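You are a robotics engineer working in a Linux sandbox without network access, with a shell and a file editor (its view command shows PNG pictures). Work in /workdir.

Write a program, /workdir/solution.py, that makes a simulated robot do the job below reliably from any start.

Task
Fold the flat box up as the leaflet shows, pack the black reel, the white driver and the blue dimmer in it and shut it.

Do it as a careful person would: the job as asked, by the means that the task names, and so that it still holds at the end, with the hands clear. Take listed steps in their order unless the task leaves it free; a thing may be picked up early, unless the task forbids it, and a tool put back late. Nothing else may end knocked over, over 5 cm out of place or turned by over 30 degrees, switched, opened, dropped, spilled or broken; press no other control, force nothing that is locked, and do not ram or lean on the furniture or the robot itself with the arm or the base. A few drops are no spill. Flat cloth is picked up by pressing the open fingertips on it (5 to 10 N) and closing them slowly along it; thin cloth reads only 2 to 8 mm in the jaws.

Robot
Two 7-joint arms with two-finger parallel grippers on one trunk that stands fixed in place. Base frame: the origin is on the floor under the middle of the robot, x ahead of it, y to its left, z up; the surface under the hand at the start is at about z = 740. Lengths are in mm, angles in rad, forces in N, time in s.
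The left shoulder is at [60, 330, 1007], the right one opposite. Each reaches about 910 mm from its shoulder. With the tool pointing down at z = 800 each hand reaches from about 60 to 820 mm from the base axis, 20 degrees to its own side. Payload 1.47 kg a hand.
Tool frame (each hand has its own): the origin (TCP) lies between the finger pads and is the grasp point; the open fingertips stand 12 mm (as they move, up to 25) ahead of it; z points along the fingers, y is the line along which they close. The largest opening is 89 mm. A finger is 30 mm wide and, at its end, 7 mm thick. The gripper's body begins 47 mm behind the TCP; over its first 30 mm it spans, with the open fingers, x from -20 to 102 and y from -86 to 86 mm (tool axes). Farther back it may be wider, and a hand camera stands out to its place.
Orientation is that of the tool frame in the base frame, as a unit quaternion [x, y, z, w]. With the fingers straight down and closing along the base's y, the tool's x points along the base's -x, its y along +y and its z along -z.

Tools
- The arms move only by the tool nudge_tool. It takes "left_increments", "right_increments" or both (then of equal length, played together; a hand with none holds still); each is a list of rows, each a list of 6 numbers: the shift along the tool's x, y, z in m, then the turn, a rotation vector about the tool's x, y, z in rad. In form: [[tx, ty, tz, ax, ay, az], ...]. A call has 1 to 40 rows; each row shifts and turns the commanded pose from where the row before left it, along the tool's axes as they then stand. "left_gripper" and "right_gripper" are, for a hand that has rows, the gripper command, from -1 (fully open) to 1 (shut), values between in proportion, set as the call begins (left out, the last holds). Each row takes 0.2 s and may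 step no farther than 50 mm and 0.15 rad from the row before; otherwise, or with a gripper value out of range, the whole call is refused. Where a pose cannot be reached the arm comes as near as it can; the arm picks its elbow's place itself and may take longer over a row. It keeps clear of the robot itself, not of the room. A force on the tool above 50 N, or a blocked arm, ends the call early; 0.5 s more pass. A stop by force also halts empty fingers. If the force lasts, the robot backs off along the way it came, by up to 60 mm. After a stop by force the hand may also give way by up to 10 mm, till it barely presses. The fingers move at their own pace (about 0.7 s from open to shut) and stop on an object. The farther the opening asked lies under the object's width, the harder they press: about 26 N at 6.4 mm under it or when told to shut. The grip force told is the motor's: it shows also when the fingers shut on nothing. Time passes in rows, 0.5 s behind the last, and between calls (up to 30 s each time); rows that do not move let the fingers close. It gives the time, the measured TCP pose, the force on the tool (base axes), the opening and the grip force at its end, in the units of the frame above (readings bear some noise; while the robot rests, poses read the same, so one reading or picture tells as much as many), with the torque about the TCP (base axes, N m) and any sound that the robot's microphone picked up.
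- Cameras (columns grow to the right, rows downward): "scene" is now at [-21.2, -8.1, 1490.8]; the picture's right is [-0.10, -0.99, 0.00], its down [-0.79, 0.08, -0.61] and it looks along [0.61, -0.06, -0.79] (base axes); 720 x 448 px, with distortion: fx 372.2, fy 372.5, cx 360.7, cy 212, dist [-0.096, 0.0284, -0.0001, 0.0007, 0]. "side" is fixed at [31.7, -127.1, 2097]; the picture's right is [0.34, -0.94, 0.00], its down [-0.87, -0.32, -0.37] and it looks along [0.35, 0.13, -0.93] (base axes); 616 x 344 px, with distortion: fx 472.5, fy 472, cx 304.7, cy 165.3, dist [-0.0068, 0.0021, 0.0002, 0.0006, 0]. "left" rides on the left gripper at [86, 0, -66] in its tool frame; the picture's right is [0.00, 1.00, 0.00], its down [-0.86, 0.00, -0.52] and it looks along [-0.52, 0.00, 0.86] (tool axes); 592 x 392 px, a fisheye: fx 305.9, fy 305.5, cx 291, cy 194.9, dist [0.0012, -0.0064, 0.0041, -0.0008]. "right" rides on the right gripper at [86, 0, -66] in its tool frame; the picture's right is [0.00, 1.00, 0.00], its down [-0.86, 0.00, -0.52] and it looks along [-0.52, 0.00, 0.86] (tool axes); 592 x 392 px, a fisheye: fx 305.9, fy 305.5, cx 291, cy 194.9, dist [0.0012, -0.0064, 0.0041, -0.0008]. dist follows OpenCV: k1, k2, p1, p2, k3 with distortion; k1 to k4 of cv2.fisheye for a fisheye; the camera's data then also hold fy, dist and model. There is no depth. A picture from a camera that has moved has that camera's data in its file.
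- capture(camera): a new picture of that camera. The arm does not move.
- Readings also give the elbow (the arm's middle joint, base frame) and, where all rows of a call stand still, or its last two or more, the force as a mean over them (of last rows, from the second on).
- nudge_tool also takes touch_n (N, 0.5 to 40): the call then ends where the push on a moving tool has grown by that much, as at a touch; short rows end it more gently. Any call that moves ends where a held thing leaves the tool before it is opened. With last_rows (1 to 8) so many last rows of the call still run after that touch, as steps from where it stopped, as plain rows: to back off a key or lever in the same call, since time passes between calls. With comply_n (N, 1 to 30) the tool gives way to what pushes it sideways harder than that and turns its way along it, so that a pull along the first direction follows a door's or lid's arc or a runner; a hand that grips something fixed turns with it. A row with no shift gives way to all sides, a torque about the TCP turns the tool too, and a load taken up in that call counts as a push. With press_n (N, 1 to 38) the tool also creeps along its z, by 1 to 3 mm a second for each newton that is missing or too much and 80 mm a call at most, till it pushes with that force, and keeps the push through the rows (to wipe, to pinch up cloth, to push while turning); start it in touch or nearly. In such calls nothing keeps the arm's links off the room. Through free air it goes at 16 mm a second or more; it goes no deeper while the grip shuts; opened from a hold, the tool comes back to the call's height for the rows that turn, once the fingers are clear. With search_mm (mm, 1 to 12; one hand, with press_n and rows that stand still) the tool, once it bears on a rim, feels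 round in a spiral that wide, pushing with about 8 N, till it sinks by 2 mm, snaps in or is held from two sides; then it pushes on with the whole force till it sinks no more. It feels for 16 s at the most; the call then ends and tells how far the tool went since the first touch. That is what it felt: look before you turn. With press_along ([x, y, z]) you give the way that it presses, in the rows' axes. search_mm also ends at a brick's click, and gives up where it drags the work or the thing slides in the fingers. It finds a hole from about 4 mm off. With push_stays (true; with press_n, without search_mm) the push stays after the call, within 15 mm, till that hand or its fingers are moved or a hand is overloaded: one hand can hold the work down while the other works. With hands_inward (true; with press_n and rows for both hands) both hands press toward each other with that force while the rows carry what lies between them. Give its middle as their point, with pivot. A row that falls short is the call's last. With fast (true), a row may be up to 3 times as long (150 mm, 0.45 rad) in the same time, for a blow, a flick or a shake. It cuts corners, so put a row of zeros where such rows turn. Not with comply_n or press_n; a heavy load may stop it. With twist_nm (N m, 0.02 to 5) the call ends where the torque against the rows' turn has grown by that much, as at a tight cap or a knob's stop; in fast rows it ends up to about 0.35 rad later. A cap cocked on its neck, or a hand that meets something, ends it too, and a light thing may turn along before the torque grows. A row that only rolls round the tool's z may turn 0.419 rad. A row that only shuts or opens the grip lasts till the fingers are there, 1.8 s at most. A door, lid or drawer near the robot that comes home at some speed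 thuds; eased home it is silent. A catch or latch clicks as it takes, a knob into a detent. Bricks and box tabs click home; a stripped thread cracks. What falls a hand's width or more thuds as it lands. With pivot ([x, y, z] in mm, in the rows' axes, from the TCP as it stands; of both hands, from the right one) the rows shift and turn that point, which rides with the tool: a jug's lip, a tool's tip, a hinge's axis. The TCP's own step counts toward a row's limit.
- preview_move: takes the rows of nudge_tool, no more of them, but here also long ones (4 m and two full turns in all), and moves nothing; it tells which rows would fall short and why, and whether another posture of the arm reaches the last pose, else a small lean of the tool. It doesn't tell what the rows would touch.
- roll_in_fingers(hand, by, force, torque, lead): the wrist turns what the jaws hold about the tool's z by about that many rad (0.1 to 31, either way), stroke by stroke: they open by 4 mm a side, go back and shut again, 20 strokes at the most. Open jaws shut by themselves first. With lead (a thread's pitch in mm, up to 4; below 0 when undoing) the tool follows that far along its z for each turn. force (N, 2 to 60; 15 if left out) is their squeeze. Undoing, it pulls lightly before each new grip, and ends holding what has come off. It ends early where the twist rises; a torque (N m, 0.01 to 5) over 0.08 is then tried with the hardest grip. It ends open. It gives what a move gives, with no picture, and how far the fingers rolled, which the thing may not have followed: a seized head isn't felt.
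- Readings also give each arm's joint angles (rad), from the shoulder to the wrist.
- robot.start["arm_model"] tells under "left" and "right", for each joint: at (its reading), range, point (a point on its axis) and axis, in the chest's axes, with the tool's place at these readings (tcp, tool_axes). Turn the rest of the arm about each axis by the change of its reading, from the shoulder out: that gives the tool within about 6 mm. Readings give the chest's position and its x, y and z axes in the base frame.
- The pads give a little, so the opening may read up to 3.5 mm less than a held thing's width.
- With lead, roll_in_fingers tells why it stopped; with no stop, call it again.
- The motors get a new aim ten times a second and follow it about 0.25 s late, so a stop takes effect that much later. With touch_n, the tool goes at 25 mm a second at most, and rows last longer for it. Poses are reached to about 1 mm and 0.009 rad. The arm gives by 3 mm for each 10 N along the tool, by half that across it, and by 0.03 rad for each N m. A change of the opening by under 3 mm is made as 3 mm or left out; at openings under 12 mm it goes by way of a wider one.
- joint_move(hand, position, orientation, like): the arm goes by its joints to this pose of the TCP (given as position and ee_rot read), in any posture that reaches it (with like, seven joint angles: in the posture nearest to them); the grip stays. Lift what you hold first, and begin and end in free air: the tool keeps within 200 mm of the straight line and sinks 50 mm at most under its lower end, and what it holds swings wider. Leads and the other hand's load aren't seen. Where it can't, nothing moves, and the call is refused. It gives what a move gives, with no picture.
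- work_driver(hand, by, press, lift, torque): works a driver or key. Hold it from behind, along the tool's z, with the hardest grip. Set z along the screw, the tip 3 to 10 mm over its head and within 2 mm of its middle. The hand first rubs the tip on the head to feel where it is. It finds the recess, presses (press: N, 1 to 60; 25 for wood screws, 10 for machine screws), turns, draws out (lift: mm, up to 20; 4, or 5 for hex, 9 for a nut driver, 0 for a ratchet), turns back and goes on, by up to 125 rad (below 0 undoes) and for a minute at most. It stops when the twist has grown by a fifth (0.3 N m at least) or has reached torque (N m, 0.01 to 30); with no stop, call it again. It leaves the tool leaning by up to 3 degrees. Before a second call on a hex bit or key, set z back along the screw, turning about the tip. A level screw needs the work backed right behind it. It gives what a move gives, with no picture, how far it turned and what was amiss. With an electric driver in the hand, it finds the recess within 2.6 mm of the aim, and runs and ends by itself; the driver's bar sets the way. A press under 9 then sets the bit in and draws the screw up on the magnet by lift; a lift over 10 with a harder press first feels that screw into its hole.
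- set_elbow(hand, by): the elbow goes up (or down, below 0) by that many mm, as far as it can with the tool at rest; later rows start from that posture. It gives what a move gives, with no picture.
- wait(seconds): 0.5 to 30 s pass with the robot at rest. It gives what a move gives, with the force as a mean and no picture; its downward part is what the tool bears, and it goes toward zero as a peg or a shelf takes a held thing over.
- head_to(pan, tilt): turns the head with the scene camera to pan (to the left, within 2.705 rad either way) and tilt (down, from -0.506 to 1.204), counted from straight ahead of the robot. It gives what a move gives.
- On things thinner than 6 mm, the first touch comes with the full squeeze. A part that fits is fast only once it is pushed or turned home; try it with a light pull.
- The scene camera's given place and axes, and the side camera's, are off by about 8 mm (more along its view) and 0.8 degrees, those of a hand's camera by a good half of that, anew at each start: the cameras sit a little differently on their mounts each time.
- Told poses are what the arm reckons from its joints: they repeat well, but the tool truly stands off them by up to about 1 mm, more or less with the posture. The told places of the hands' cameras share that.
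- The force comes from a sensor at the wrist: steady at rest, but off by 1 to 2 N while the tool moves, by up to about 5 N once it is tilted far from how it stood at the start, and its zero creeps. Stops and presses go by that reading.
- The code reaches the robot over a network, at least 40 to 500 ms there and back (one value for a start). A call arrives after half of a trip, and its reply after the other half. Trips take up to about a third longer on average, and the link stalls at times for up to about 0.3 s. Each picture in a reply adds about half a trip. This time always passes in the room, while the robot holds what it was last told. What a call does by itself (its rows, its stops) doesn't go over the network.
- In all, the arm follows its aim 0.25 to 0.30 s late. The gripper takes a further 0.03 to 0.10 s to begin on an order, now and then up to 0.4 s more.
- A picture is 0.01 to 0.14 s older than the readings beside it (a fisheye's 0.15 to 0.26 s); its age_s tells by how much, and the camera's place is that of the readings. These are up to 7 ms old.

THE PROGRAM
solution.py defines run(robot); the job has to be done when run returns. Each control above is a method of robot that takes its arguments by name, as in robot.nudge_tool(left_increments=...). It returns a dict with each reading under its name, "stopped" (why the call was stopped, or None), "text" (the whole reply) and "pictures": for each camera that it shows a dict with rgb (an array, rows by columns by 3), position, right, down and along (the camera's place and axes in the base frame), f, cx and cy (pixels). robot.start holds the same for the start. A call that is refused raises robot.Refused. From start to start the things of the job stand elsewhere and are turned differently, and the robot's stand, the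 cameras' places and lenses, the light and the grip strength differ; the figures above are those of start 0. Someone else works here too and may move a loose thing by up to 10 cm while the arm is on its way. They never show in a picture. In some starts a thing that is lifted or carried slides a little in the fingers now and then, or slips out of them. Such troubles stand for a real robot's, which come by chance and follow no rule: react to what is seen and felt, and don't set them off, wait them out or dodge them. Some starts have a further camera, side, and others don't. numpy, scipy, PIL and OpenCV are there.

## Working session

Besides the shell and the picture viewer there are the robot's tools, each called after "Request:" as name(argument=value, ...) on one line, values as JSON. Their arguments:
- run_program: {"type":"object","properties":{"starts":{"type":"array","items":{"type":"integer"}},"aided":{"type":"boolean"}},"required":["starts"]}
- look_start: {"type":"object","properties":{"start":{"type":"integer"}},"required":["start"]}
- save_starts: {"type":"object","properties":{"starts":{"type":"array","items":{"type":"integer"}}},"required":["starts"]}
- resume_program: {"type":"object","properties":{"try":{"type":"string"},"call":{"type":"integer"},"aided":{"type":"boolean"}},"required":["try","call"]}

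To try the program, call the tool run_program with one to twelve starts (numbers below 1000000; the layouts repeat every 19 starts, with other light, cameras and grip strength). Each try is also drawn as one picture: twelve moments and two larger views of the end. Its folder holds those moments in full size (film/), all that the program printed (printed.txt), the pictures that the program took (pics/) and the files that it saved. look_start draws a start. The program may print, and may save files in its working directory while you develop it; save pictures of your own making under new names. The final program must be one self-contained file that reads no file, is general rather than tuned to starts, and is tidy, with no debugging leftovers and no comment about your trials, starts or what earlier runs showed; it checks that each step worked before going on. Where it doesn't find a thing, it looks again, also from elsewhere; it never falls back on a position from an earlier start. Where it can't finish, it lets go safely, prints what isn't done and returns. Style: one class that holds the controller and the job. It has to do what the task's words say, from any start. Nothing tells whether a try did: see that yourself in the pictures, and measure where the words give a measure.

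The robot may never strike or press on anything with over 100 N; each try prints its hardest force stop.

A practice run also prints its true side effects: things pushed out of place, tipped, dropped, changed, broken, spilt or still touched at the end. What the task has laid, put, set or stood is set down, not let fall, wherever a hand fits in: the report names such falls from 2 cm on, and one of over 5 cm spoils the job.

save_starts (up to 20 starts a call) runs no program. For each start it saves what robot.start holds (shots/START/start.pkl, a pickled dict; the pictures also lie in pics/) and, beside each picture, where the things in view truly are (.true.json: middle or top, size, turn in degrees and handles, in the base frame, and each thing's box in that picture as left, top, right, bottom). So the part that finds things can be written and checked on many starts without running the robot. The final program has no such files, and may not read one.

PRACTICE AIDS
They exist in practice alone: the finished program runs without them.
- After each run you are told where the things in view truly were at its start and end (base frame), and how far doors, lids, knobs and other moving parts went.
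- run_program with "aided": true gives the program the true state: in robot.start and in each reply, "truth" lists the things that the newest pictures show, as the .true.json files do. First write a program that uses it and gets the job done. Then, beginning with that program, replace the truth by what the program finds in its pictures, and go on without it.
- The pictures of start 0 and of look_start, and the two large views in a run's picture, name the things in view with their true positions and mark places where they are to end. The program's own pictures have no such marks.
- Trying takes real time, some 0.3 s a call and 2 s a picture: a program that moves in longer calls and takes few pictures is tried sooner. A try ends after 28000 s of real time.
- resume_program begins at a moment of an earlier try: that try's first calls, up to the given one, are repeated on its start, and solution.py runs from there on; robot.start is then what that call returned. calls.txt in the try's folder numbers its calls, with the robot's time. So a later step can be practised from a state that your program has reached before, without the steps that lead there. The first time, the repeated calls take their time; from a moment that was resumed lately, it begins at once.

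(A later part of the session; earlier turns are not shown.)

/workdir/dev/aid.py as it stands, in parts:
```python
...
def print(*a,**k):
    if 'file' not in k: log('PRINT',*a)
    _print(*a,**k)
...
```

View /workdir/dev/a.png

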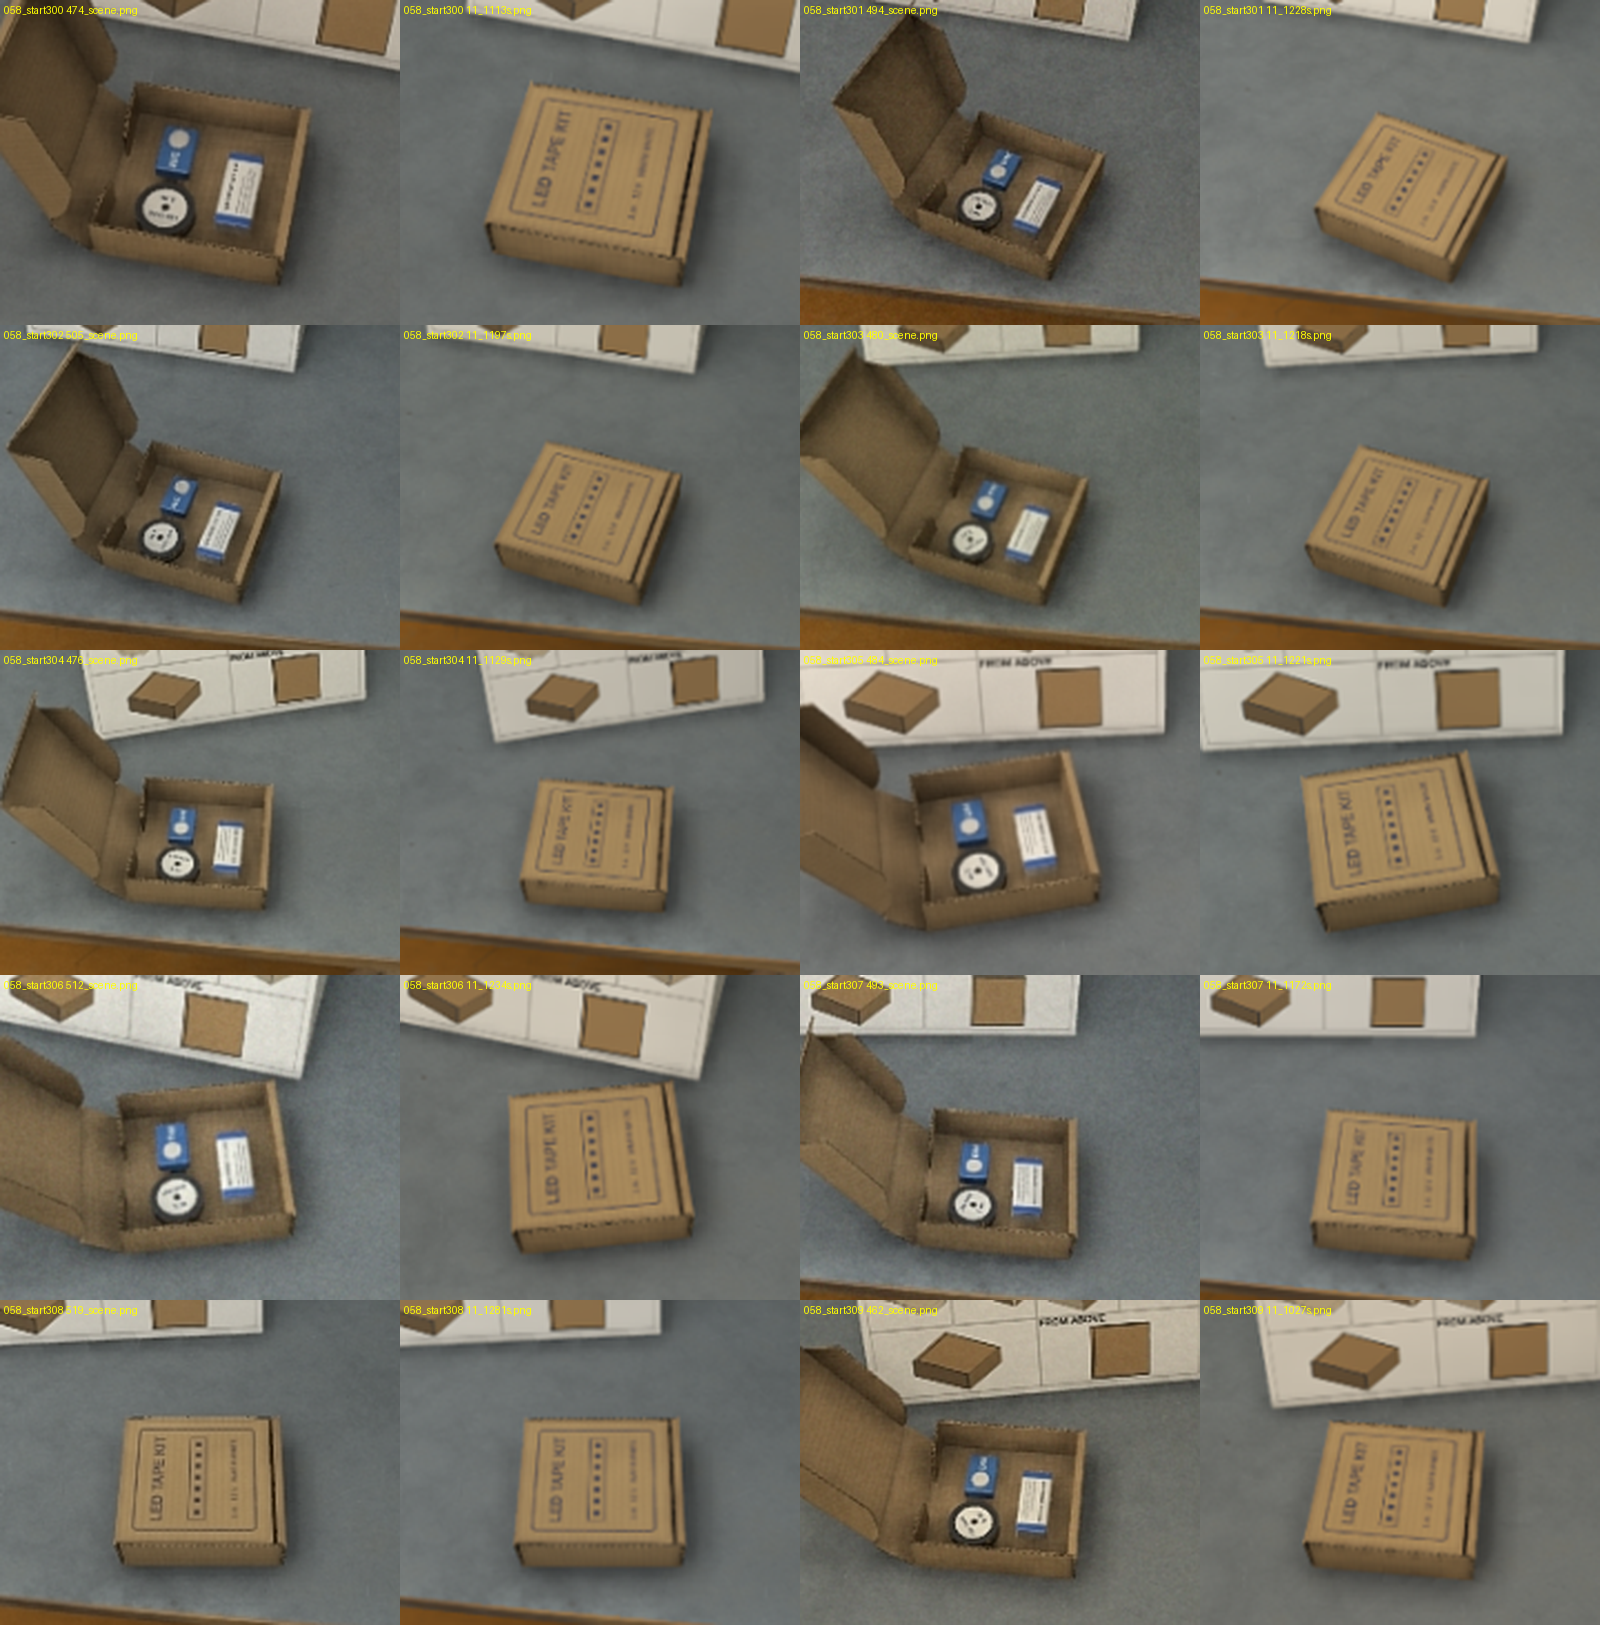

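```bash
cd /workdir && cat runs/058_start308/printed.txt; ls runs/058_start308/pics/*.png | tail -14; tail -22 runs/058_start308/calls.txt | cut -c1-160; python3 - <<'EOF'
from PIL import Image
import glob, numpy as np
fs = sorted(glob.glob('runs/058_start308/pics/*_scene.png'))[-4:]
ims = [np.array(Image.open(f).convert('RGB')) for f in fs]
Image.fromarray(np.vstack([np.hstack(ims[:2]), np.hstack(ims[2:])])).save('dev/b308.png')
print(fs)
EOF
```

```text
While trying to pack the blue dimmer: the blue dimmer is not in the jaws
The box is folded, packed and shut.
runs/058_start308/pics/476_scene.png
runs/058_start308/pics/477_right.png
runs/058_start308/pics/483_scene.png
runs/058_start308/pics/485_right.png
runs/058_start308/pics/487_scene.png
runs/058_start308/pics/490_left.png
runs/058_start308/pics/491_right.png
runs/058_start308/pics/515_scene.png
runs/058_start308/pics/517_right.png
runs/058_start308/pics/519_scene.png
runs/058_start308/pics/522_left.png
runs/058_start308/pics/523_right.png
runs/058_start308/pics/547_scene.png
runs/058_start308/pics/549_right.png
488 1224.2 s nudge_tool
489 1225.8 s nudge_tool
490 1227.6 s nudge_tool
491 1229.4 s nudge_tool
492 1234.0 s nudge_tool
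493 1236.2 s nudge_tool
494 1239.6 s nudge_tool
495 1243.7 s nudge_tool
496 1246.4 s nudge_tool
497 1248.2 s nudge_tool
498 1251.0 s nudge_tool
499 1253.4 s nudge_tool
500 1255.7 s nudge_tool
501 1257.2 s nudge_tool
502 1258.4 s nudge_tool
503 1262.8 s nudge_tool
504 1264.5 s joint_move
505 1270.2 s wait
506 1270.5 s capture
507 1275.0 s nudge_tool
508 1275.2 s capture
509 1280.7 s nudge_tool
['runs/058_start308/pics/487_scene.png', 'runs/058_start308/pics/515_scene.png', 'runs/058_start308/pics/519_scene.png', 'runs/058_start308/pics/547_scene.png']
```

View /workdir/dev/b308.png

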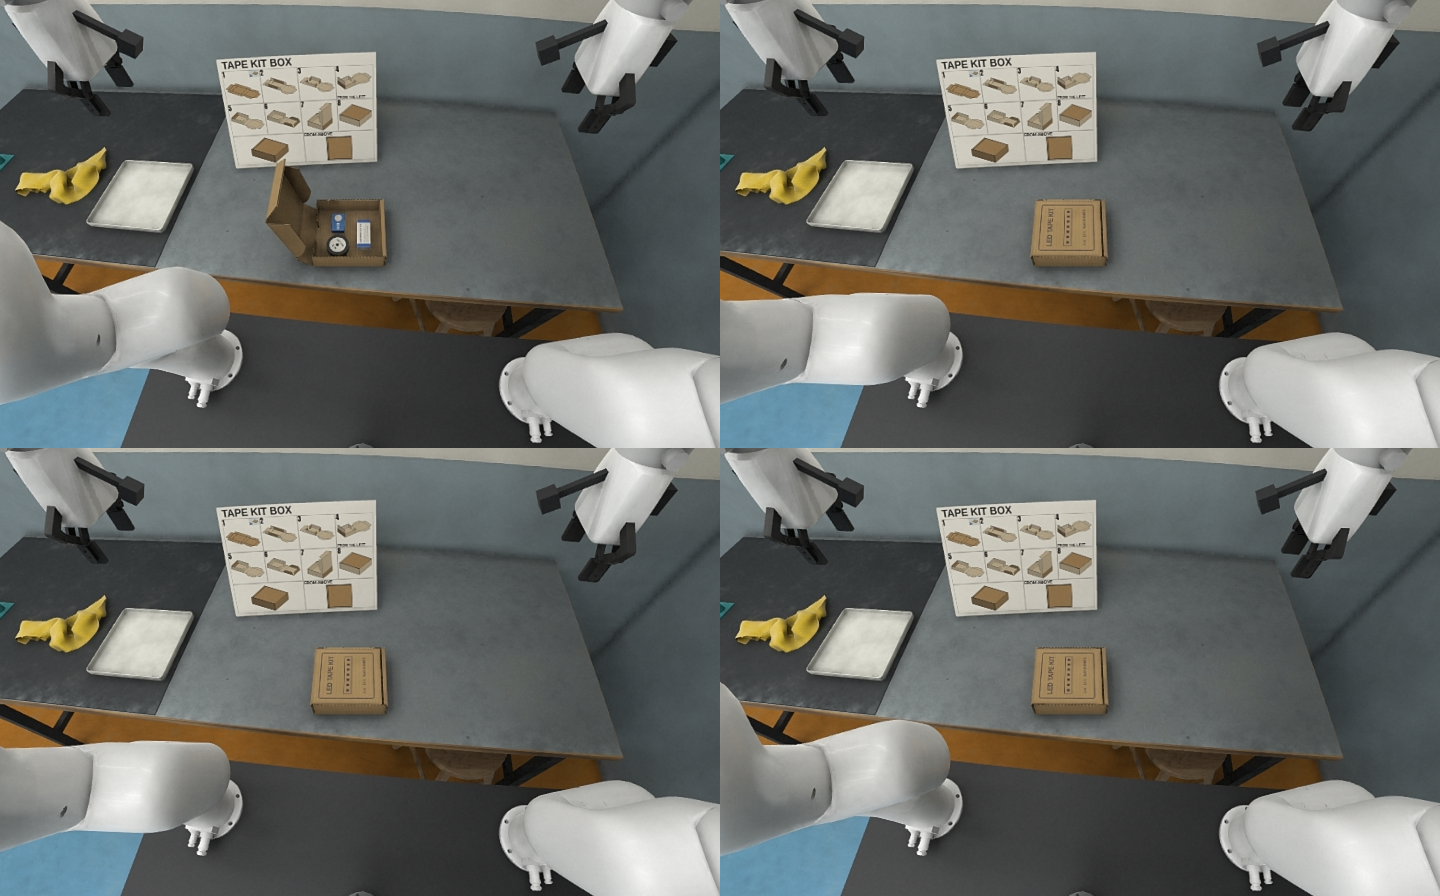

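Request:
run_program(starts=[310,311,312,313,314,315,316,317,318])

```text
start 310: the program ran to its end; ended at 1312 s after 490 calls; force stops 0; side effects: none; picture: runs/059_start310/film.png
truly, at the start (base frame, mm): flat box middle [472.0, 168.0, 741.0], turned -3.0 degrees; black reel middle [330.0, -36.0, 748.0], turned 165.0 degrees; flat box inside top [472.0, 169.0, 743.0], turned -3.0 degrees; white driver middle [580.0, -176.0, 749.0], turned 100.0 degrees; blue dimmer middle [469.0, -115.0, 749.0], turned -177.0 degrees; flat box left side middle [366.0, 173.0, 741.0], turned to 0.0 degrees (shut 90.0, open 0.0); flat box left back ear middle [372.0, 284.0, 741.0], turned to 0.0 degrees (shut 90.0, open 0.0); flat box back wall middle [478.0, 279.0, 741.0], turned to -0.0 degrees (shut 90.0, open 0.0); flat box front wall middle [466.0, 57.0, 741.0], turned to -0.0 degrees (shut 90.0, open 0.0); flat box left front ear middle [360.0, 61.0, 741.0], turned to -0.0 degrees (shut 90.0, open 0.0); flat box right side middle [578.0, 162.0, 741.0], turned to 0.0 degrees (shut 90.0, open 0.0); flat box wall top middle [464.0, 29.0, 741.0], turned to -0.0 degrees (shut 90.0, open 0.0); flat box right back ear middle [584.0, 273.0, 741.0], turned to 0.0 degrees (shut 90.0, open 0.0); flat box inner wall middle [463.0, 1.0, 741.0], turned to 0.0 degrees (shut 90.0, open 0.0); flat box lid middle [483.0, 385.0, 741.0], turned to 0.0 degrees (shut 90.0, open 0.0); flat box left lid wing middle [388.0, 393.0, 741.0], turned to 0.0 degrees (shut 90.0, open 0.0)
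truly, at the end (base frame, mm): flat box middle [430.0, 142.0, 741.0], turned 0.0 degrees; black reel middle [397.0, 170.0, 751.0], turned 166.0 degrees; flat box inside top [430.0, 143.0, 743.0], turned 0.0 degrees; white driver middle [432.0, 106.0, 752.0], turned -180.0 degrees; blue dimmer middle [464.0, 171.0, 752.0], turned -179.0 degrees
truly, parts that move: flat box left side turns from 90 (shut) to 0 (open) degrees: 0 at the start, 0 to 159.4 on the way, 90.5 at the end; flat box left back ear turns from 90 (shut) to 0 (open) degrees: 0 at the start, -74.1 to 162.4 on the way, 89.5 at the end; flat box back wall turns from 90 (shut) to 0 (open) degrees: -0 at the start, -0.8 to 90.6 on the way, 87.5 at the end; flat box front wall turns from 90 (shut) to 0 (open) degrees: -0 at the start, -0 to 90.7 on the way, 89.4 at the end; flat box left front ear turns from 90 (shut) to 0 (open) degrees: -0 at the start, -74.2 to 163.3 on the way, 89.6 at the end; flat box right side turns from 90 (shut) to 0 (open) degrees: 0 at the start, 0 to 160.1 on the way, 91.5 at the end; flat box wall top turns from 90 (shut) to 0 (open) degrees: -0 at the start, -0 to 98.4 on the way, 88.1 at the end; flat box right back ear turns from 90 (shut) to 0 (open) degrees: 0 at the start, -76.1 to 160.8 on the way, 89.5 at the end
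The box is folded, packed and shut.

start 311: the program ran to its end; ended at 1089 s after 457 calls; force stops 0; side effects: none; picture: runs/059_start311/film.png
truly, at the start (base frame, mm): flat box middle [457.0, 28.0, 741.0], turned 5.0 degrees; black reel middle [365.0, -288.0, 748.0], turned -18.0 degrees; flat box inside top [457.0, 30.0, 743.0], turned 5.0 degrees; white driver middle [465.0, -347.0, 749.0], turned 151.0 degrees; blue dimmer middle [636.0, -242.0, 749.0], turned -98.0 degrees; flat box back wall middle [448.0, 139.0, 741.0], turned to -0.0 degrees (shut 90.0, open 0.0); flat box right side middle [563.0, 38.0, 741.0], turned to 0.0 degrees (shut 90.0, open 0.0); flat box right back ear middle [553.0, 148.0, 741.0], turned to 0.0 degrees (shut 90.0, open 0.0); flat box left side middle [351.0, 19.0, 741.0], turned to 0.0 degrees (shut 90.0, open 0.0); flat box left back ear middle [342.0, 130.0, 741.0], turned to 0.0 degrees (shut 90.0, open 0.0); flat box lid middle [438.0, 245.0, 741.0], turned to 0.0 degrees (shut 90.0, open 0.0); flat box front wall middle [467.0, -82.0, 741.0], turned to -0.0 degrees (shut 90.0, open 0.0); flat box right lid wing middle [534.0, 256.0, 741.0], turned to 0.0 degrees (shut 90.0, open 0.0); flat box right front ear middle [572.0, -75.0, 741.0], turned to -0.0 degrees (shut 90.0, open 0.0); box leaflet middle [780.0, 84.0, 873.0], turned -96.0 degrees; flat box wall top middle [469.0, -110.0, 741.0], turned to -0.0 degrees (shut 90.0, open 0.0)
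truly, at the end (base frame, mm): flat box middle [439.0, 26.0, 741.0], turned 1.0 degrees; black reel middle [408.0, 52.0, 751.0], turned -17.0 degrees; flat box inside top [439.0, 28.0, 743.0], turned 1.0 degrees; white driver middle [441.0, -9.0, 752.0], turned -179.0 degrees; blue dimmer middle [473.0, 55.0, 752.0], turned -179.0 degrees; white tray middle [460.0, 578.0, 753.0], turned -90.0 degrees; flat box wall top middle [441.0, -57.0, 791.0], turned to 89.8 degrees (shut 90.0, open 0.0)
truly, parts that move: flat box back wall turns from 90 (shut) to 0 (open) degrees: -0 at the start, -0.6 to 90.6 on the way, 87.5 at the end; flat box right side turns from 90 (shut) to 0 (open) degrees: 0 at the start, 0 to 160.3 on the way, 91.5 at the end; flat box right back ear turns from 90 (shut) to 0 (open) degrees: 0 at the start, -76.9 to 160.3 on the way, 89.5 at the end; flat box left side turns from 90 (shut) to 0 (open) degrees: 0 at the start, 0 to 158.1 on the way, 91.5 at the end; flat box left back ear turns from 90 (shut) to 0 (open) degrees: 0 at the start, -70 to 164.5 on the way, 89.5 at the end; flat box lid turns from 90 (shut) to 0 (open) degrees: 0 at the start, 0 to 93 on the way, 93 at the end; flat box front wall turns from 90 (shut) to 0 (open) degrees: -0 at the start, -0 to 90.6 on the way, 89.4 at the end; flat box right lid wing turns from 90 (shut) to 0 (open) degrees: 0 at the start, 0 to 164.8 on the way, 95.2 at the end
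The box is folded, packed and shut.

start 312: the program ran to its end; ended at 1275 s after 526 calls; force stops 0; side effects: none; picture: runs/059_start312/film.png
truly, at the start (base frame, mm): flat box middle [485.0, 221.0, 741.0], turned 21.0 degrees; black reel middle [461.0, -184.0, 748.0], turned 150.0 degrees; flat box inside top [484.0, 223.0, 743.0], turned 21.0 degrees; white driver middle [448.0, -22.0, 749.0], turned -168.0 degrees; blue dimmer middle [703.0, -60.0, 749.0], turned -64.0 degrees; flat box left side middle [386.0, 183.0, 741.0], turned to 0.0 degrees (shut 90.0, open 0.0); flat box left back ear middle [346.0, 287.0, 741.0], turned to 0.0 degrees (shut 90.0, open 0.0); flat box left front ear middle [426.0, 78.0, 741.0], turned to -0.0 degrees (shut 90.0, open 0.0); flat box back wall middle [445.0, 325.0, 741.0], turned to -0.0 degrees (shut 90.0, open 0.0); flat box front wall middle [525.0, 118.0, 741.0], turned to -0.0 degrees (shut 90.0, open 0.0); flat box inner wall middle [544.0, 66.0, 741.0], turned to -0.0 degrees (shut 90.0, open 0.0); flat box wall top middle [535.0, 91.0, 741.0], turned to -0.0 degrees (shut 90.0, open 0.0); flat box right side middle [584.0, 259.0, 741.0], turned to -0.0 degrees (shut 90.0, open 0.0); flat box right back ear middle [544.0, 363.0, 741.0], turned to 0.0 degrees (shut 90.0, open 0.0); flat box right front ear middle [624.0, 154.0, 741.0], turned to -0.0 degrees (shut 90.0, open 0.0); flat box left lid wing middle [316.0, 393.0, 741.0], turned to 0.0 degrees (shut 90.0, open 0.0)
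truly, at the end (base frame, mm): flat box middle [429.0, 111.0, 741.0], turned 0.0 degrees; black reel middle [397.0, 137.0, 751.0], turned -150.0 degrees; flat box inside top [429.0, 113.0, 743.0], turned 0.0 degrees; white driver middle [429.0, 76.0, 752.0], turned -180.0 degrees; blue dimmer middle [463.0, 140.0, 752.0], turned 0.0 degrees
truly, parts that move: flat box left side turns from 90 (shut) to 0 (open) degrees: 0 at the start, 0 to 157.7 on the way, 90.4 at the end; flat box left back ear turns from 90 (shut) to 0 (open) degrees: 0 at the start, -68.7 to 160.8 on the way, 89.5 at the end; flat box left front ear turns from 90 (shut) to 0 (open) degrees: -0 at the start, -68.7 to 161.9 on the way, 89.6 at the end; flat box back wall turns from 90 (shut) to 0 (open) degrees: -0 at the start, -0.9 to 90.6 on the way, 87.5 at the end; flat box front wall turns from 90 (shut) to 0 (open) degrees: -0 at the start, -0 to 90.6 on the way, 89.4 at the end; flat box inner wall turns from 90 (shut) to 0 (open) degrees: -0 at the start, -0 to 108.9 on the way, 90.6 at the end; flat box wall top turns from 90 (shut) to 0 (open) degrees: -0 at the start, -0 to 97.7 on the way, 88.6 at the end; flat box right side turns from 90 (shut) to 0 (open) degrees: -0 at the start, -0 to 160.3 on the way, 91.5 at the end
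While trying to fold in the far front ear: the white driver is not in the jaws
The box is folded, packed and shut.

start 313: the program ran to its end; ended at 1301 s after 567 calls; force stops 0; side effects: none; picture: runs/059_start313/film.png
truly, at the start (base frame, mm): flat box middle [480.0, 202.0, 741.0], turned -31.0 degrees; black reel middle [701.0, -115.0, 748.0], turned -154.0 degrees; flat box inside top [481.0, 204.0, 743.0], turned -31.0 degrees; white driver middle [474.0, -168.0, 749.0], turned -142.0 degrees; blue dimmer middle [472.0, -48.0, 749.0], turned 107.0 degrees; flat box left side middle [389.0, 256.0, 741.0], turned to 0.0 degrees (shut 90.0, open 0.0); flat box back wall middle [537.0, 298.0, 741.0], turned to -0.0 degrees (shut 90.0, open 0.0); flat box front wall middle [423.0, 106.0, 741.0], turned to -0.0 degrees (shut 90.0, open 0.0); flat box right side middle [571.0, 148.0, 741.0], turned to 0.0 degrees (shut 90.0, open 0.0); flat box wall top middle [409.0, 82.0, 741.0], turned to -0.0 degrees (shut 90.0, open 0.0); flat box left back ear middle [445.0, 351.0, 741.0], turned to 0.0 degrees (shut 90.0, open 0.0); flat box left front ear middle [332.0, 159.0, 741.0], turned to -0.0 degrees (shut 90.0, open 0.0); flat box right back ear middle [628.0, 243.0, 741.0], turned to 0.0 degrees (shut 90.0, open 0.0); flat box right front ear middle [514.0, 51.0, 741.0], turned to -0.0 degrees (shut 90.0, open 0.0); flat box inner wall middle [395.0, 59.0, 741.0], turned to 0.0 degrees (shut 90.0, open 0.0); flat box lid middle [591.0, 389.0, 741.0], turned to 0.0 degrees (shut 90.0, open 0.0)
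truly, at the end (base frame, mm): flat box middle [438.0, 128.0, 741.0], turned -12.0 degrees; black reel middle [412.0, 160.0, 751.0], turned -149.0 degrees; flat box inside top [439.0, 130.0, 743.0], turned -12.0 degrees; white driver middle [430.0, 93.0, 752.0], turned 167.0 degrees; blue dimmer middle [479.0, 150.0, 752.0], turned 168.0 degrees
truly, parts that move: flat box left side turns from 90 (shut) to 0 (open) degrees: 0 at the start, 0 to 159.9 on the way, 90.5 at the end; flat box back wall turns from 90 (shut) to 0 (open) degrees: -0 at the start, -0.9 to 90.6 on the way, 87.5 at the end; flat box front wall turns from 90 (shut) to 0 (open) degrees: -0 at the start, -0.1 to 90.7 on the way, 89.4 at the end; flat box right side turns from 90 (shut) to 0 (open) degrees: 0 at the start, 0 to 159.9 on the way, 91.5 at the end; flat box wall top turns from 90 (shut) to 0 (open) degrees: -0 at the start, -0 to 98.1 on the way, 88.7 at the end; flat box left back ear turns from 90 (shut) to 0 (open) degrees: 0 at the start, -75.7 to 163.4 on the way, 89.5 at the end; flat box left front ear turns from 90 (shut) to 0 (open) degrees: -0 at the start, -75.7 to 163 on the way, 89.6 at the end; flat box right back ear turns from 90 (shut) to 0 (open) degrees: 0 at the start, -75.6 to 162.3 on the way, 89.5 at the end
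While trying to pack the black reel: the black reel is not in the jaws
While trying to pack the white driver: the box is no longer where it was
The box is folded, packed and shut.

start 314: the program ran to its end; ended at 1145 s after 457 calls; force stops 0; side effects: none; picture: runs/059_start314/film.png
truly, at the start (base frame, mm): flat box middle [501.0, 130.0, 741.0], turned 23.0 degrees; black reel middle [622.0, -127.0, 748.0], turned -30.0 degrees; flat box inside top [500.0, 132.0, 743.0], turned 23.0 degrees; white driver middle [416.0, -180.0, 749.0], turned 120.0 degrees; blue dimmer middle [333.0, -93.0, 749.0], turned -121.0 degrees; flat box left side middle [403.0, 88.0, 741.0], turned to 0.0 degrees (shut 90.0, open 0.0); flat box left back ear middle [360.0, 190.0, 741.0], turned to 0.0 degrees (shut 90.0, open 0.0); flat box back wall middle [457.0, 232.0, 741.0], turned to -0.0 degrees (shut 90.0, open 0.0); flat box front wall middle [545.0, 28.0, 741.0], turned to -0.0 degrees (shut 90.0, open 0.0); flat box left front ear middle [448.0, -15.0, 741.0], turned to -0.0 degrees (shut 90.0, open 0.0); flat box wall top middle [556.0, 2.0, 741.0], turned to -0.0 degrees (shut 90.0, open 0.0); flat box right side middle [598.0, 172.0, 741.0], turned to 0.0 degrees (shut 90.0, open 0.0); flat box inner wall middle [567.0, -23.0, 741.0], turned to 0.0 degrees (shut 90.0, open 0.0); flat box right back ear middle [555.0, 274.0, 741.0], turned to 0.0 degrees (shut 90.0, open 0.0); flat box right front ear middle [643.0, 68.0, 741.0], turned to -0.0 degrees (shut 90.0, open 0.0); flat box lid middle [415.0, 330.0, 741.0], turned to 0.0 degrees (shut 90.0, open 0.0)
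truly, at the end (base frame, mm): flat box middle [405.0, 166.0, 741.0], turned -13.0 degrees; black reel middle [381.0, 202.0, 751.0], turned -43.0 degrees; white driver middle [398.0, 131.0, 752.0], turned 167.0 degrees; blue dimmer middle [446.0, 189.0, 752.0], turned 167.0 degrees; flat box left back ear middle [371.0, 259.0, 765.0], turned to 89.5 degrees (shut 90.0, open 0.0)
truly, parts that move: flat box left side turns from 90 (shut) to 0 (open) degrees: 0 at the start, 0 to 157.8 on the way, 91.4 at the end; flat box left back ear turns from 90 (shut) to 0 (open) degrees: 0 at the start, -69.1 to 163.3 on the way, 89.5 at the end; flat box back wall turns from 90 (shut) to 0 (open) degrees: -0 at the start, -1 to 90.6 on the way, 87.4 at the end; flat box front wall turns from 90 (shut) to 0 (open) degrees: -0 at the start, -0 to 90.6 on the way, 89.4 at the end; flat box left front ear turns from 90 (shut) to 0 (open) degrees: -0 at the start, -69.1 to 161.5 on the way, 89.6 at the end; flat box wall top turns from 90 (shut) to 0 (open) degrees: -0 at the start, -0 to 99 on the way, 88 at the end; flat box right side turns from 90 (shut) to 0 (open) degrees: 0 at the start, 0 to 160 on the way, 91.5 at the end; flat box inner wall turns from 90 (shut) to 0 (open) degrees: 0 at the start, 0 to 109.1 on the way, 91.2 at the end
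The box is folded, packed and shut.

start 315: the program ran to its end; ended at 1370 s after 500 calls; force stops 0; side effects: none; picture: runs/059_start315/film.png
truly, at the start (base frame, mm): flat box middle [349.0, 69.0, 741.0], turned -27.0 degrees; black reel middle [236.0, -257.0, 748.0], turned -10.0 degrees; flat box inside top [350.0, 71.0, 743.0], turned -27.0 degrees; white driver middle [366.0, -203.0, 749.0], turned 96.0 degrees; blue dimmer middle [457.0, -272.0, 749.0], turned 77.0 degrees; flat box right side middle [443.0, 21.0, 741.0], turned to 0.0 degrees (shut 90.0, open 0.0); flat box right back ear middle [494.0, 119.0, 741.0], turned to 0.0 degrees (shut 90.0, open 0.0); flat box right front ear middle [392.0, -79.0, 741.0], turned to -0.0 degrees (shut 90.0, open 0.0); flat box back wall middle [400.0, 168.0, 741.0], turned to -0.0 degrees (shut 90.0, open 0.0); flat box front wall middle [298.0, -30.0, 741.0], turned to -0.0 degrees (shut 90.0, open 0.0); flat box wall top middle [285.0, -54.0, 741.0], turned to -0.0 degrees (shut 90.0, open 0.0); flat box right lid wing middle [536.0, 221.0, 741.0], turned to 0.0 degrees (shut 90.0, open 0.0); flat box inner wall middle [273.0, -79.0, 741.0], turned to 0.0 degrees (shut 90.0, open 0.0); box leaflet middle [746.0, 140.0, 873.0], turned -86.0 degrees; flat box left side middle [255.0, 118.0, 741.0], turned to -0.0 degrees (shut 90.0, open 0.0); flat box lid middle [449.0, 262.0, 741.0], turned to 0.0 degrees (shut 90.0, open 0.0)
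truly, at the end (base frame, mm): flat box middle [478.0, 95.0, 741.0], turned 11.0 degrees; black reel middle [440.0, 115.0, 751.0], turned -19.0 degrees; flat box inside top [477.0, 97.0, 743.0], turned 11.0 degrees; white driver middle [486.0, 60.0, 752.0], turned -169.0 degrees; blue dimmer middle [504.0, 129.0, 752.0], turned 11.0 degrees; white tray middle [410.0, 628.0, 753.0], turned -90.0 degrees
truly, parts that move: flat box right side turns from 90 (shut) to 0 (open) degrees: 0 at the start, 0 to 159.8 on the way, 91.5 at the end; flat box right back ear turns from 90 (shut) to 0 (open) degrees: 0 at the start, -75.4 to 162.8 on the way, 89.5 at the end; flat box right front ear turns from 90 (shut) to 0 (open) degrees: -0 at the start, -75.4 to 161.8 on the way, 89.6 at the end; flat box back wall turns from 90 (shut) to 0 (open) degrees: -0 at the start, -0.8 to 90.6 on the way, 87.4 at the end; flat box front wall turns from 90 (shut) to 0 (open) degrees: -0 at the start, -0 to 90.6 on the way, 89.4 at the end; flat box wall top turns from 90 (shut) to 0 (open) degrees: -0 at the start, -0 to 98.5 on the way, 89.7 at the end; flat box right lid wing turns from 90 (shut) to 0 (open) degrees: 0 at the start, 0 to 164.9 on the way, 95.9 at the end; flat box inner wall turns from 90 (shut) to 0 (open) degrees: 0 at the start, 0 to 108.6 on the way, 89.5 at the end
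The box is folded, packed and shut.

start 316: the program ran to its end; ended at 1222 s after 486 calls; force stops 0; side effects: none; picture: runs/059_start316/film.png
truly, at the start (base frame, mm): flat box middle [422.0, 71.0, 741.0], turned 15.0 degrees; black reel middle [518.0, -180.0, 748.0], turned -132.0 degrees; flat box inside top [422.0, 73.0, 743.0], turned 15.0 degrees; white driver middle [469.0, -386.0, 749.0], turned -37.0 degrees; blue dimmer middle [616.0, -245.0, 749.0], turned 58.0 degrees; flat box right side middle [525.0, 100.0, 741.0], turned to -0.0 degrees (shut 90.0, open 0.0); flat box front wall middle [452.0, -36.0, 741.0], turned to -0.0 degrees (shut 90.0, open 0.0); flat box back wall middle [393.0, 179.0, 741.0], turned to -0.0 degrees (shut 90.0, open 0.0); flat box right front ear middle [554.0, -9.0, 741.0], turned to -0.0 degrees (shut 90.0, open 0.0); flat box wall top middle [459.0, -63.0, 741.0], turned to -0.0 degrees (shut 90.0, open 0.0); flat box right back ear middle [495.0, 206.0, 741.0], turned to 0.0 degrees (shut 90.0, open 0.0); flat box left side middle [320.0, 43.0, 741.0], turned to -0.0 degrees (shut 90.0, open 0.0); flat box inner wall middle [467.0, -89.0, 741.0], turned to -0.0 degrees (shut 90.0, open 0.0); flat box left front ear middle [350.0, -65.0, 741.0], turned to -0.0 degrees (shut 90.0, open 0.0); flat box left back ear middle [291.0, 150.0, 741.0], turned to 0.0 degrees (shut 90.0, open 0.0); box leaflet middle [745.0, 136.0, 873.0], turned -83.0 degrees
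truly, at the end (base frame, mm): flat box middle [451.0, 56.0, 741.0], turned 12.0 degrees; black reel middle [415.0, 75.0, 751.0], turned -120.0 degrees; flat box inside top [450.0, 57.0, 743.0], turned 12.0 degrees; white tray middle [510.0, 578.0, 753.0], turned -90.0 degrees
truly, parts that move: flat box right side turns from 90 (shut) to 0 (open) degrees: -0 at the start, -0 to 160.1 on the way, 91.4 at the end; flat box front wall turns from 90 (shut) to 0 (open) degrees: -0 at the start, -0 to 90.6 on the way, 89.4 at the end; flat box back wall turns from 90 (shut) to 0 (open) degrees: -0 at the start, -0.9 to 90.6 on the way, 87.6 at the end; flat box right front ear turns from 90 (shut) to 0 (open) degrees: -0 at the start, -76.3 to 161.6 on the way, 89.6 at the end; flat box wall top turns from 90 (shut) to 0 (open) degrees: -0 at the start, -0 to 97.8 on the way, 87 at the end; flat box right back ear turns from 90 (shut) to 0 (open) degrees: 0 at the start, -76.2 to 163.4 on the way, 91.1 at the end; flat box left side turns from 90 (shut) to 0 (open) degrees: -0 at the start, -0 to 158.6 on the way, 90.8 at the end; flat box inner wall turns from 90 (shut) to 0 (open) degrees: -0 at the start, -0 to 108.7 on the way, 92.1 at the end
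The box is folded, packed and shut.

start 317: the program ran to its end; ended at 1108 s after 465 calls; force stops 0; side effects: none; picture: runs/059_start317/film.png
truly, at the start (base frame, mm): flat box middle [426.0, 90.0, 741.0], turned 5.0 degrees; black reel middle [373.0, -298.0, 748.0], turned -175.0 degrees; flat box inside top [426.0, 92.0, 743.0], turned 5.0 degrees; white driver middle [355.0, -185.0, 749.0], turned -37.0 degrees; blue dimmer middle [467.0, -226.0, 749.0], turned -54.0 degrees; flat box right side middle [531.0, 100.0, 741.0], turned to 0.0 degrees (shut 90.0, open 0.0); flat box front wall middle [436.0, -21.0, 741.0], turned to -0.0 degrees (shut 90.0, open 0.0); flat box back wall middle [415.0, 201.0, 741.0], turned to -0.0 degrees (shut 90.0, open 0.0); flat box right front ear middle [542.0, -12.0, 741.0], turned to -0.0 degrees (shut 90.0, open 0.0); flat box left side middle [320.0, 80.0, 741.0], turned to 0.0 degrees (shut 90.0, open 0.0); flat box wall top middle [439.0, -49.0, 741.0], turned to -0.0 degrees (shut 90.0, open 0.0); flat box right back ear middle [521.0, 210.0, 741.0], turned to 0.0 degrees (shut 90.0, open 0.0); flat box inner wall middle [441.0, -76.0, 741.0], turned to 0.0 degrees (shut 90.0, open 0.0); flat box left front ear middle [331.0, -32.0, 741.0], turned to -0.0 degrees (shut 90.0, open 0.0); flat box left back ear middle [310.0, 190.0, 741.0], turned to 0.0 degrees (shut 90.0, open 0.0); box leaflet middle [723.0, 5.0, 873.0], turned -76.0 degrees
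truly, at the end (base frame, mm): flat box middle [417.0, 89.0, 741.0], turned -7.0 degrees; black reel middle [387.0, 120.0, 751.0], turned -143.0 degrees; flat box inside top [417.0, 91.0, 743.0], turned -7.0 degrees; white driver middle [413.0, 54.0, 752.0], turned -7.0 degrees; blue dimmer middle [452.0, 113.0, 752.0], turned -7.0 degrees; white tray middle [410.0, 628.0, 753.0], turned -90.0 degrees
truly, parts that move: flat box right side turns from 90 (shut) to 0 (open) degrees: 0 at the start, 0 to 159.9 on the way, 91.5 at the end; flat box front wall turns from 90 (shut) to 0 (open) degrees: -0 at the start, -0 to 90.6 on the way, 89.4 at the end; flat box back wall turns from 90 (shut) to 0 (open) degrees: -0 at the start, -0.7 to 90.5 on the way, 87.4 at the end; flat box right front ear turns from 90 (shut) to 0 (open) degrees: -0 at the start, -75.7 to 161.6 on the way, 89.6 at the end; flat box left side turns from 90 (shut) to 0 (open) degrees: 0 at the start, 0 to 158.6 on the way, 90.4 at the end; flat box wall top turns from 90 (shut) to 0 (open) degrees: -0 at the start, -0 to 97.7 on the way, 88.8 at the end; flat box right back ear turns from 90 (shut) to 0 (open) degrees: 0 at the start, -75.6 to 161.9 on the way, 89.5 at the end; flat box inner wall turns from 90 (shut) to 0 (open) degrees: 0 at the start, 0 to 108.8 on the way, 90.3 at the end
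The box is folded, packed and shut.

start 318: the program ran to its end; ended at 1225 s after 516 calls; force stops 0; side effects: none; picture: runs/059_start318/film.png
truly, at the start (base frame, mm): flat box middle [465.0, 225.0, 741.0], turned -7.0 degrees; black reel middle [673.0, 59.0, 748.0], turned 45.0 degrees; flat box inside top [465.0, 227.0, 743.0], turned -7.0 degrees; white driver middle [544.0, -119.0, 749.0], turned -22.0 degrees; blue dimmer middle [444.0, -21.0, 749.0], turned 67.0 degrees; flat box back wall middle [477.0, 336.0, 741.0], turned to -0.0 degrees (shut 90.0, open 0.0); flat box left back ear middle [372.0, 347.0, 741.0], turned to 0.0 degrees (shut 90.0, open 0.0); flat box left side middle [359.0, 237.0, 741.0], turned to 0.0 degrees (shut 90.0, open 0.0); flat box inner wall middle [446.0, 60.0, 741.0], turned to 0.0 degrees (shut 90.0, open 0.0); flat box lid middle [489.0, 441.0, 741.0], turned to 0.0 degrees (shut 90.0, open 0.0); flat box left lid wing middle [394.0, 455.0, 741.0], turned to 0.0 degrees (shut 90.0, open 0.0); flat box right back ear middle [583.0, 323.0, 741.0], turned to 0.0 degrees (shut 90.0, open 0.0); flat box wall top middle [449.0, 87.0, 741.0], turned to -0.0 degrees (shut 90.0, open 0.0); flat box right side middle [570.0, 213.0, 741.0], turned to 0.0 degrees (shut 90.0, open 0.0); flat box front wall middle [452.0, 115.0, 741.0], turned to -0.0 degrees (shut 90.0, open 0.0); flat box right lid wing middle [585.0, 433.0, 741.0], turned to 0.0 degrees (shut 90.0, open 0.0)
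truly, at the end (base frame, mm): flat box middle [428.0, 142.0, 741.0], turned -12.0 degrees; black reel middle [402.0, 177.0, 751.0], turned 32.0 degrees; flat box inside top [428.0, 144.0, 743.0], turned -12.0 degrees; white driver middle [421.0, 107.0, 752.0], turned -13.0 degrees; blue dimmer middle [465.0, 165.0, 752.0], turned -13.0 degrees
truly, parts that move: flat box back wall turns from 90 (shut) to 0 (open) degrees: -0 at the start, -0.7 to 90.6 on the way, 87.5 at the end; flat box left back ear turns from 90 (shut) to 0 (open) degrees: 0 at the start, -68.8 to 163 on the way, 90.1 at the end; flat box left side turns from 90 (shut) to 0 (open) degrees: 0 at the start, 0 to 157.8 on the way, 91.2 at the end; flat box inner wall turns from 90 (shut) to 0 (open) degrees: 0 at the start, 0 to 108.8 on the way, 91.7 at the end; flat box lid turns from 90 (shut) to 0 (open) degrees: 0 at the start, 0 to 92.8 on the way, 92.8 at the end; flat box left lid wing turns from 90 (shut) to 0 (open) degrees: 0 at the start, 0 to 159.5 on the way, 92.8 at the end; flat box right back ear turns from 90 (shut) to 0 (open) degrees: 0 at the start, -72.4 to 164 on the way, 89.9 at the end; flat box wall top turns from 90 (shut) to 0 (open) degrees: -0 at the start, -0 to 98.7 on the way, 87.4 at the end
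The box is folded, packed and shut.
```

```bash
cd /workdir && python3 dev/ends.py 059 2; for d in runs/059_start3*; do echo $d $(ls $d/pics/*_scene.png | wc -l); done
```

```text
runs/059_start310 40
runs/059_start311 37
runs/059_start312 44
runs/059_start313 47
runs/059_start314 37
runs/059_start315 40
runs/059_start316 40
runs/059_start317 38
runs/059_start318 42
```

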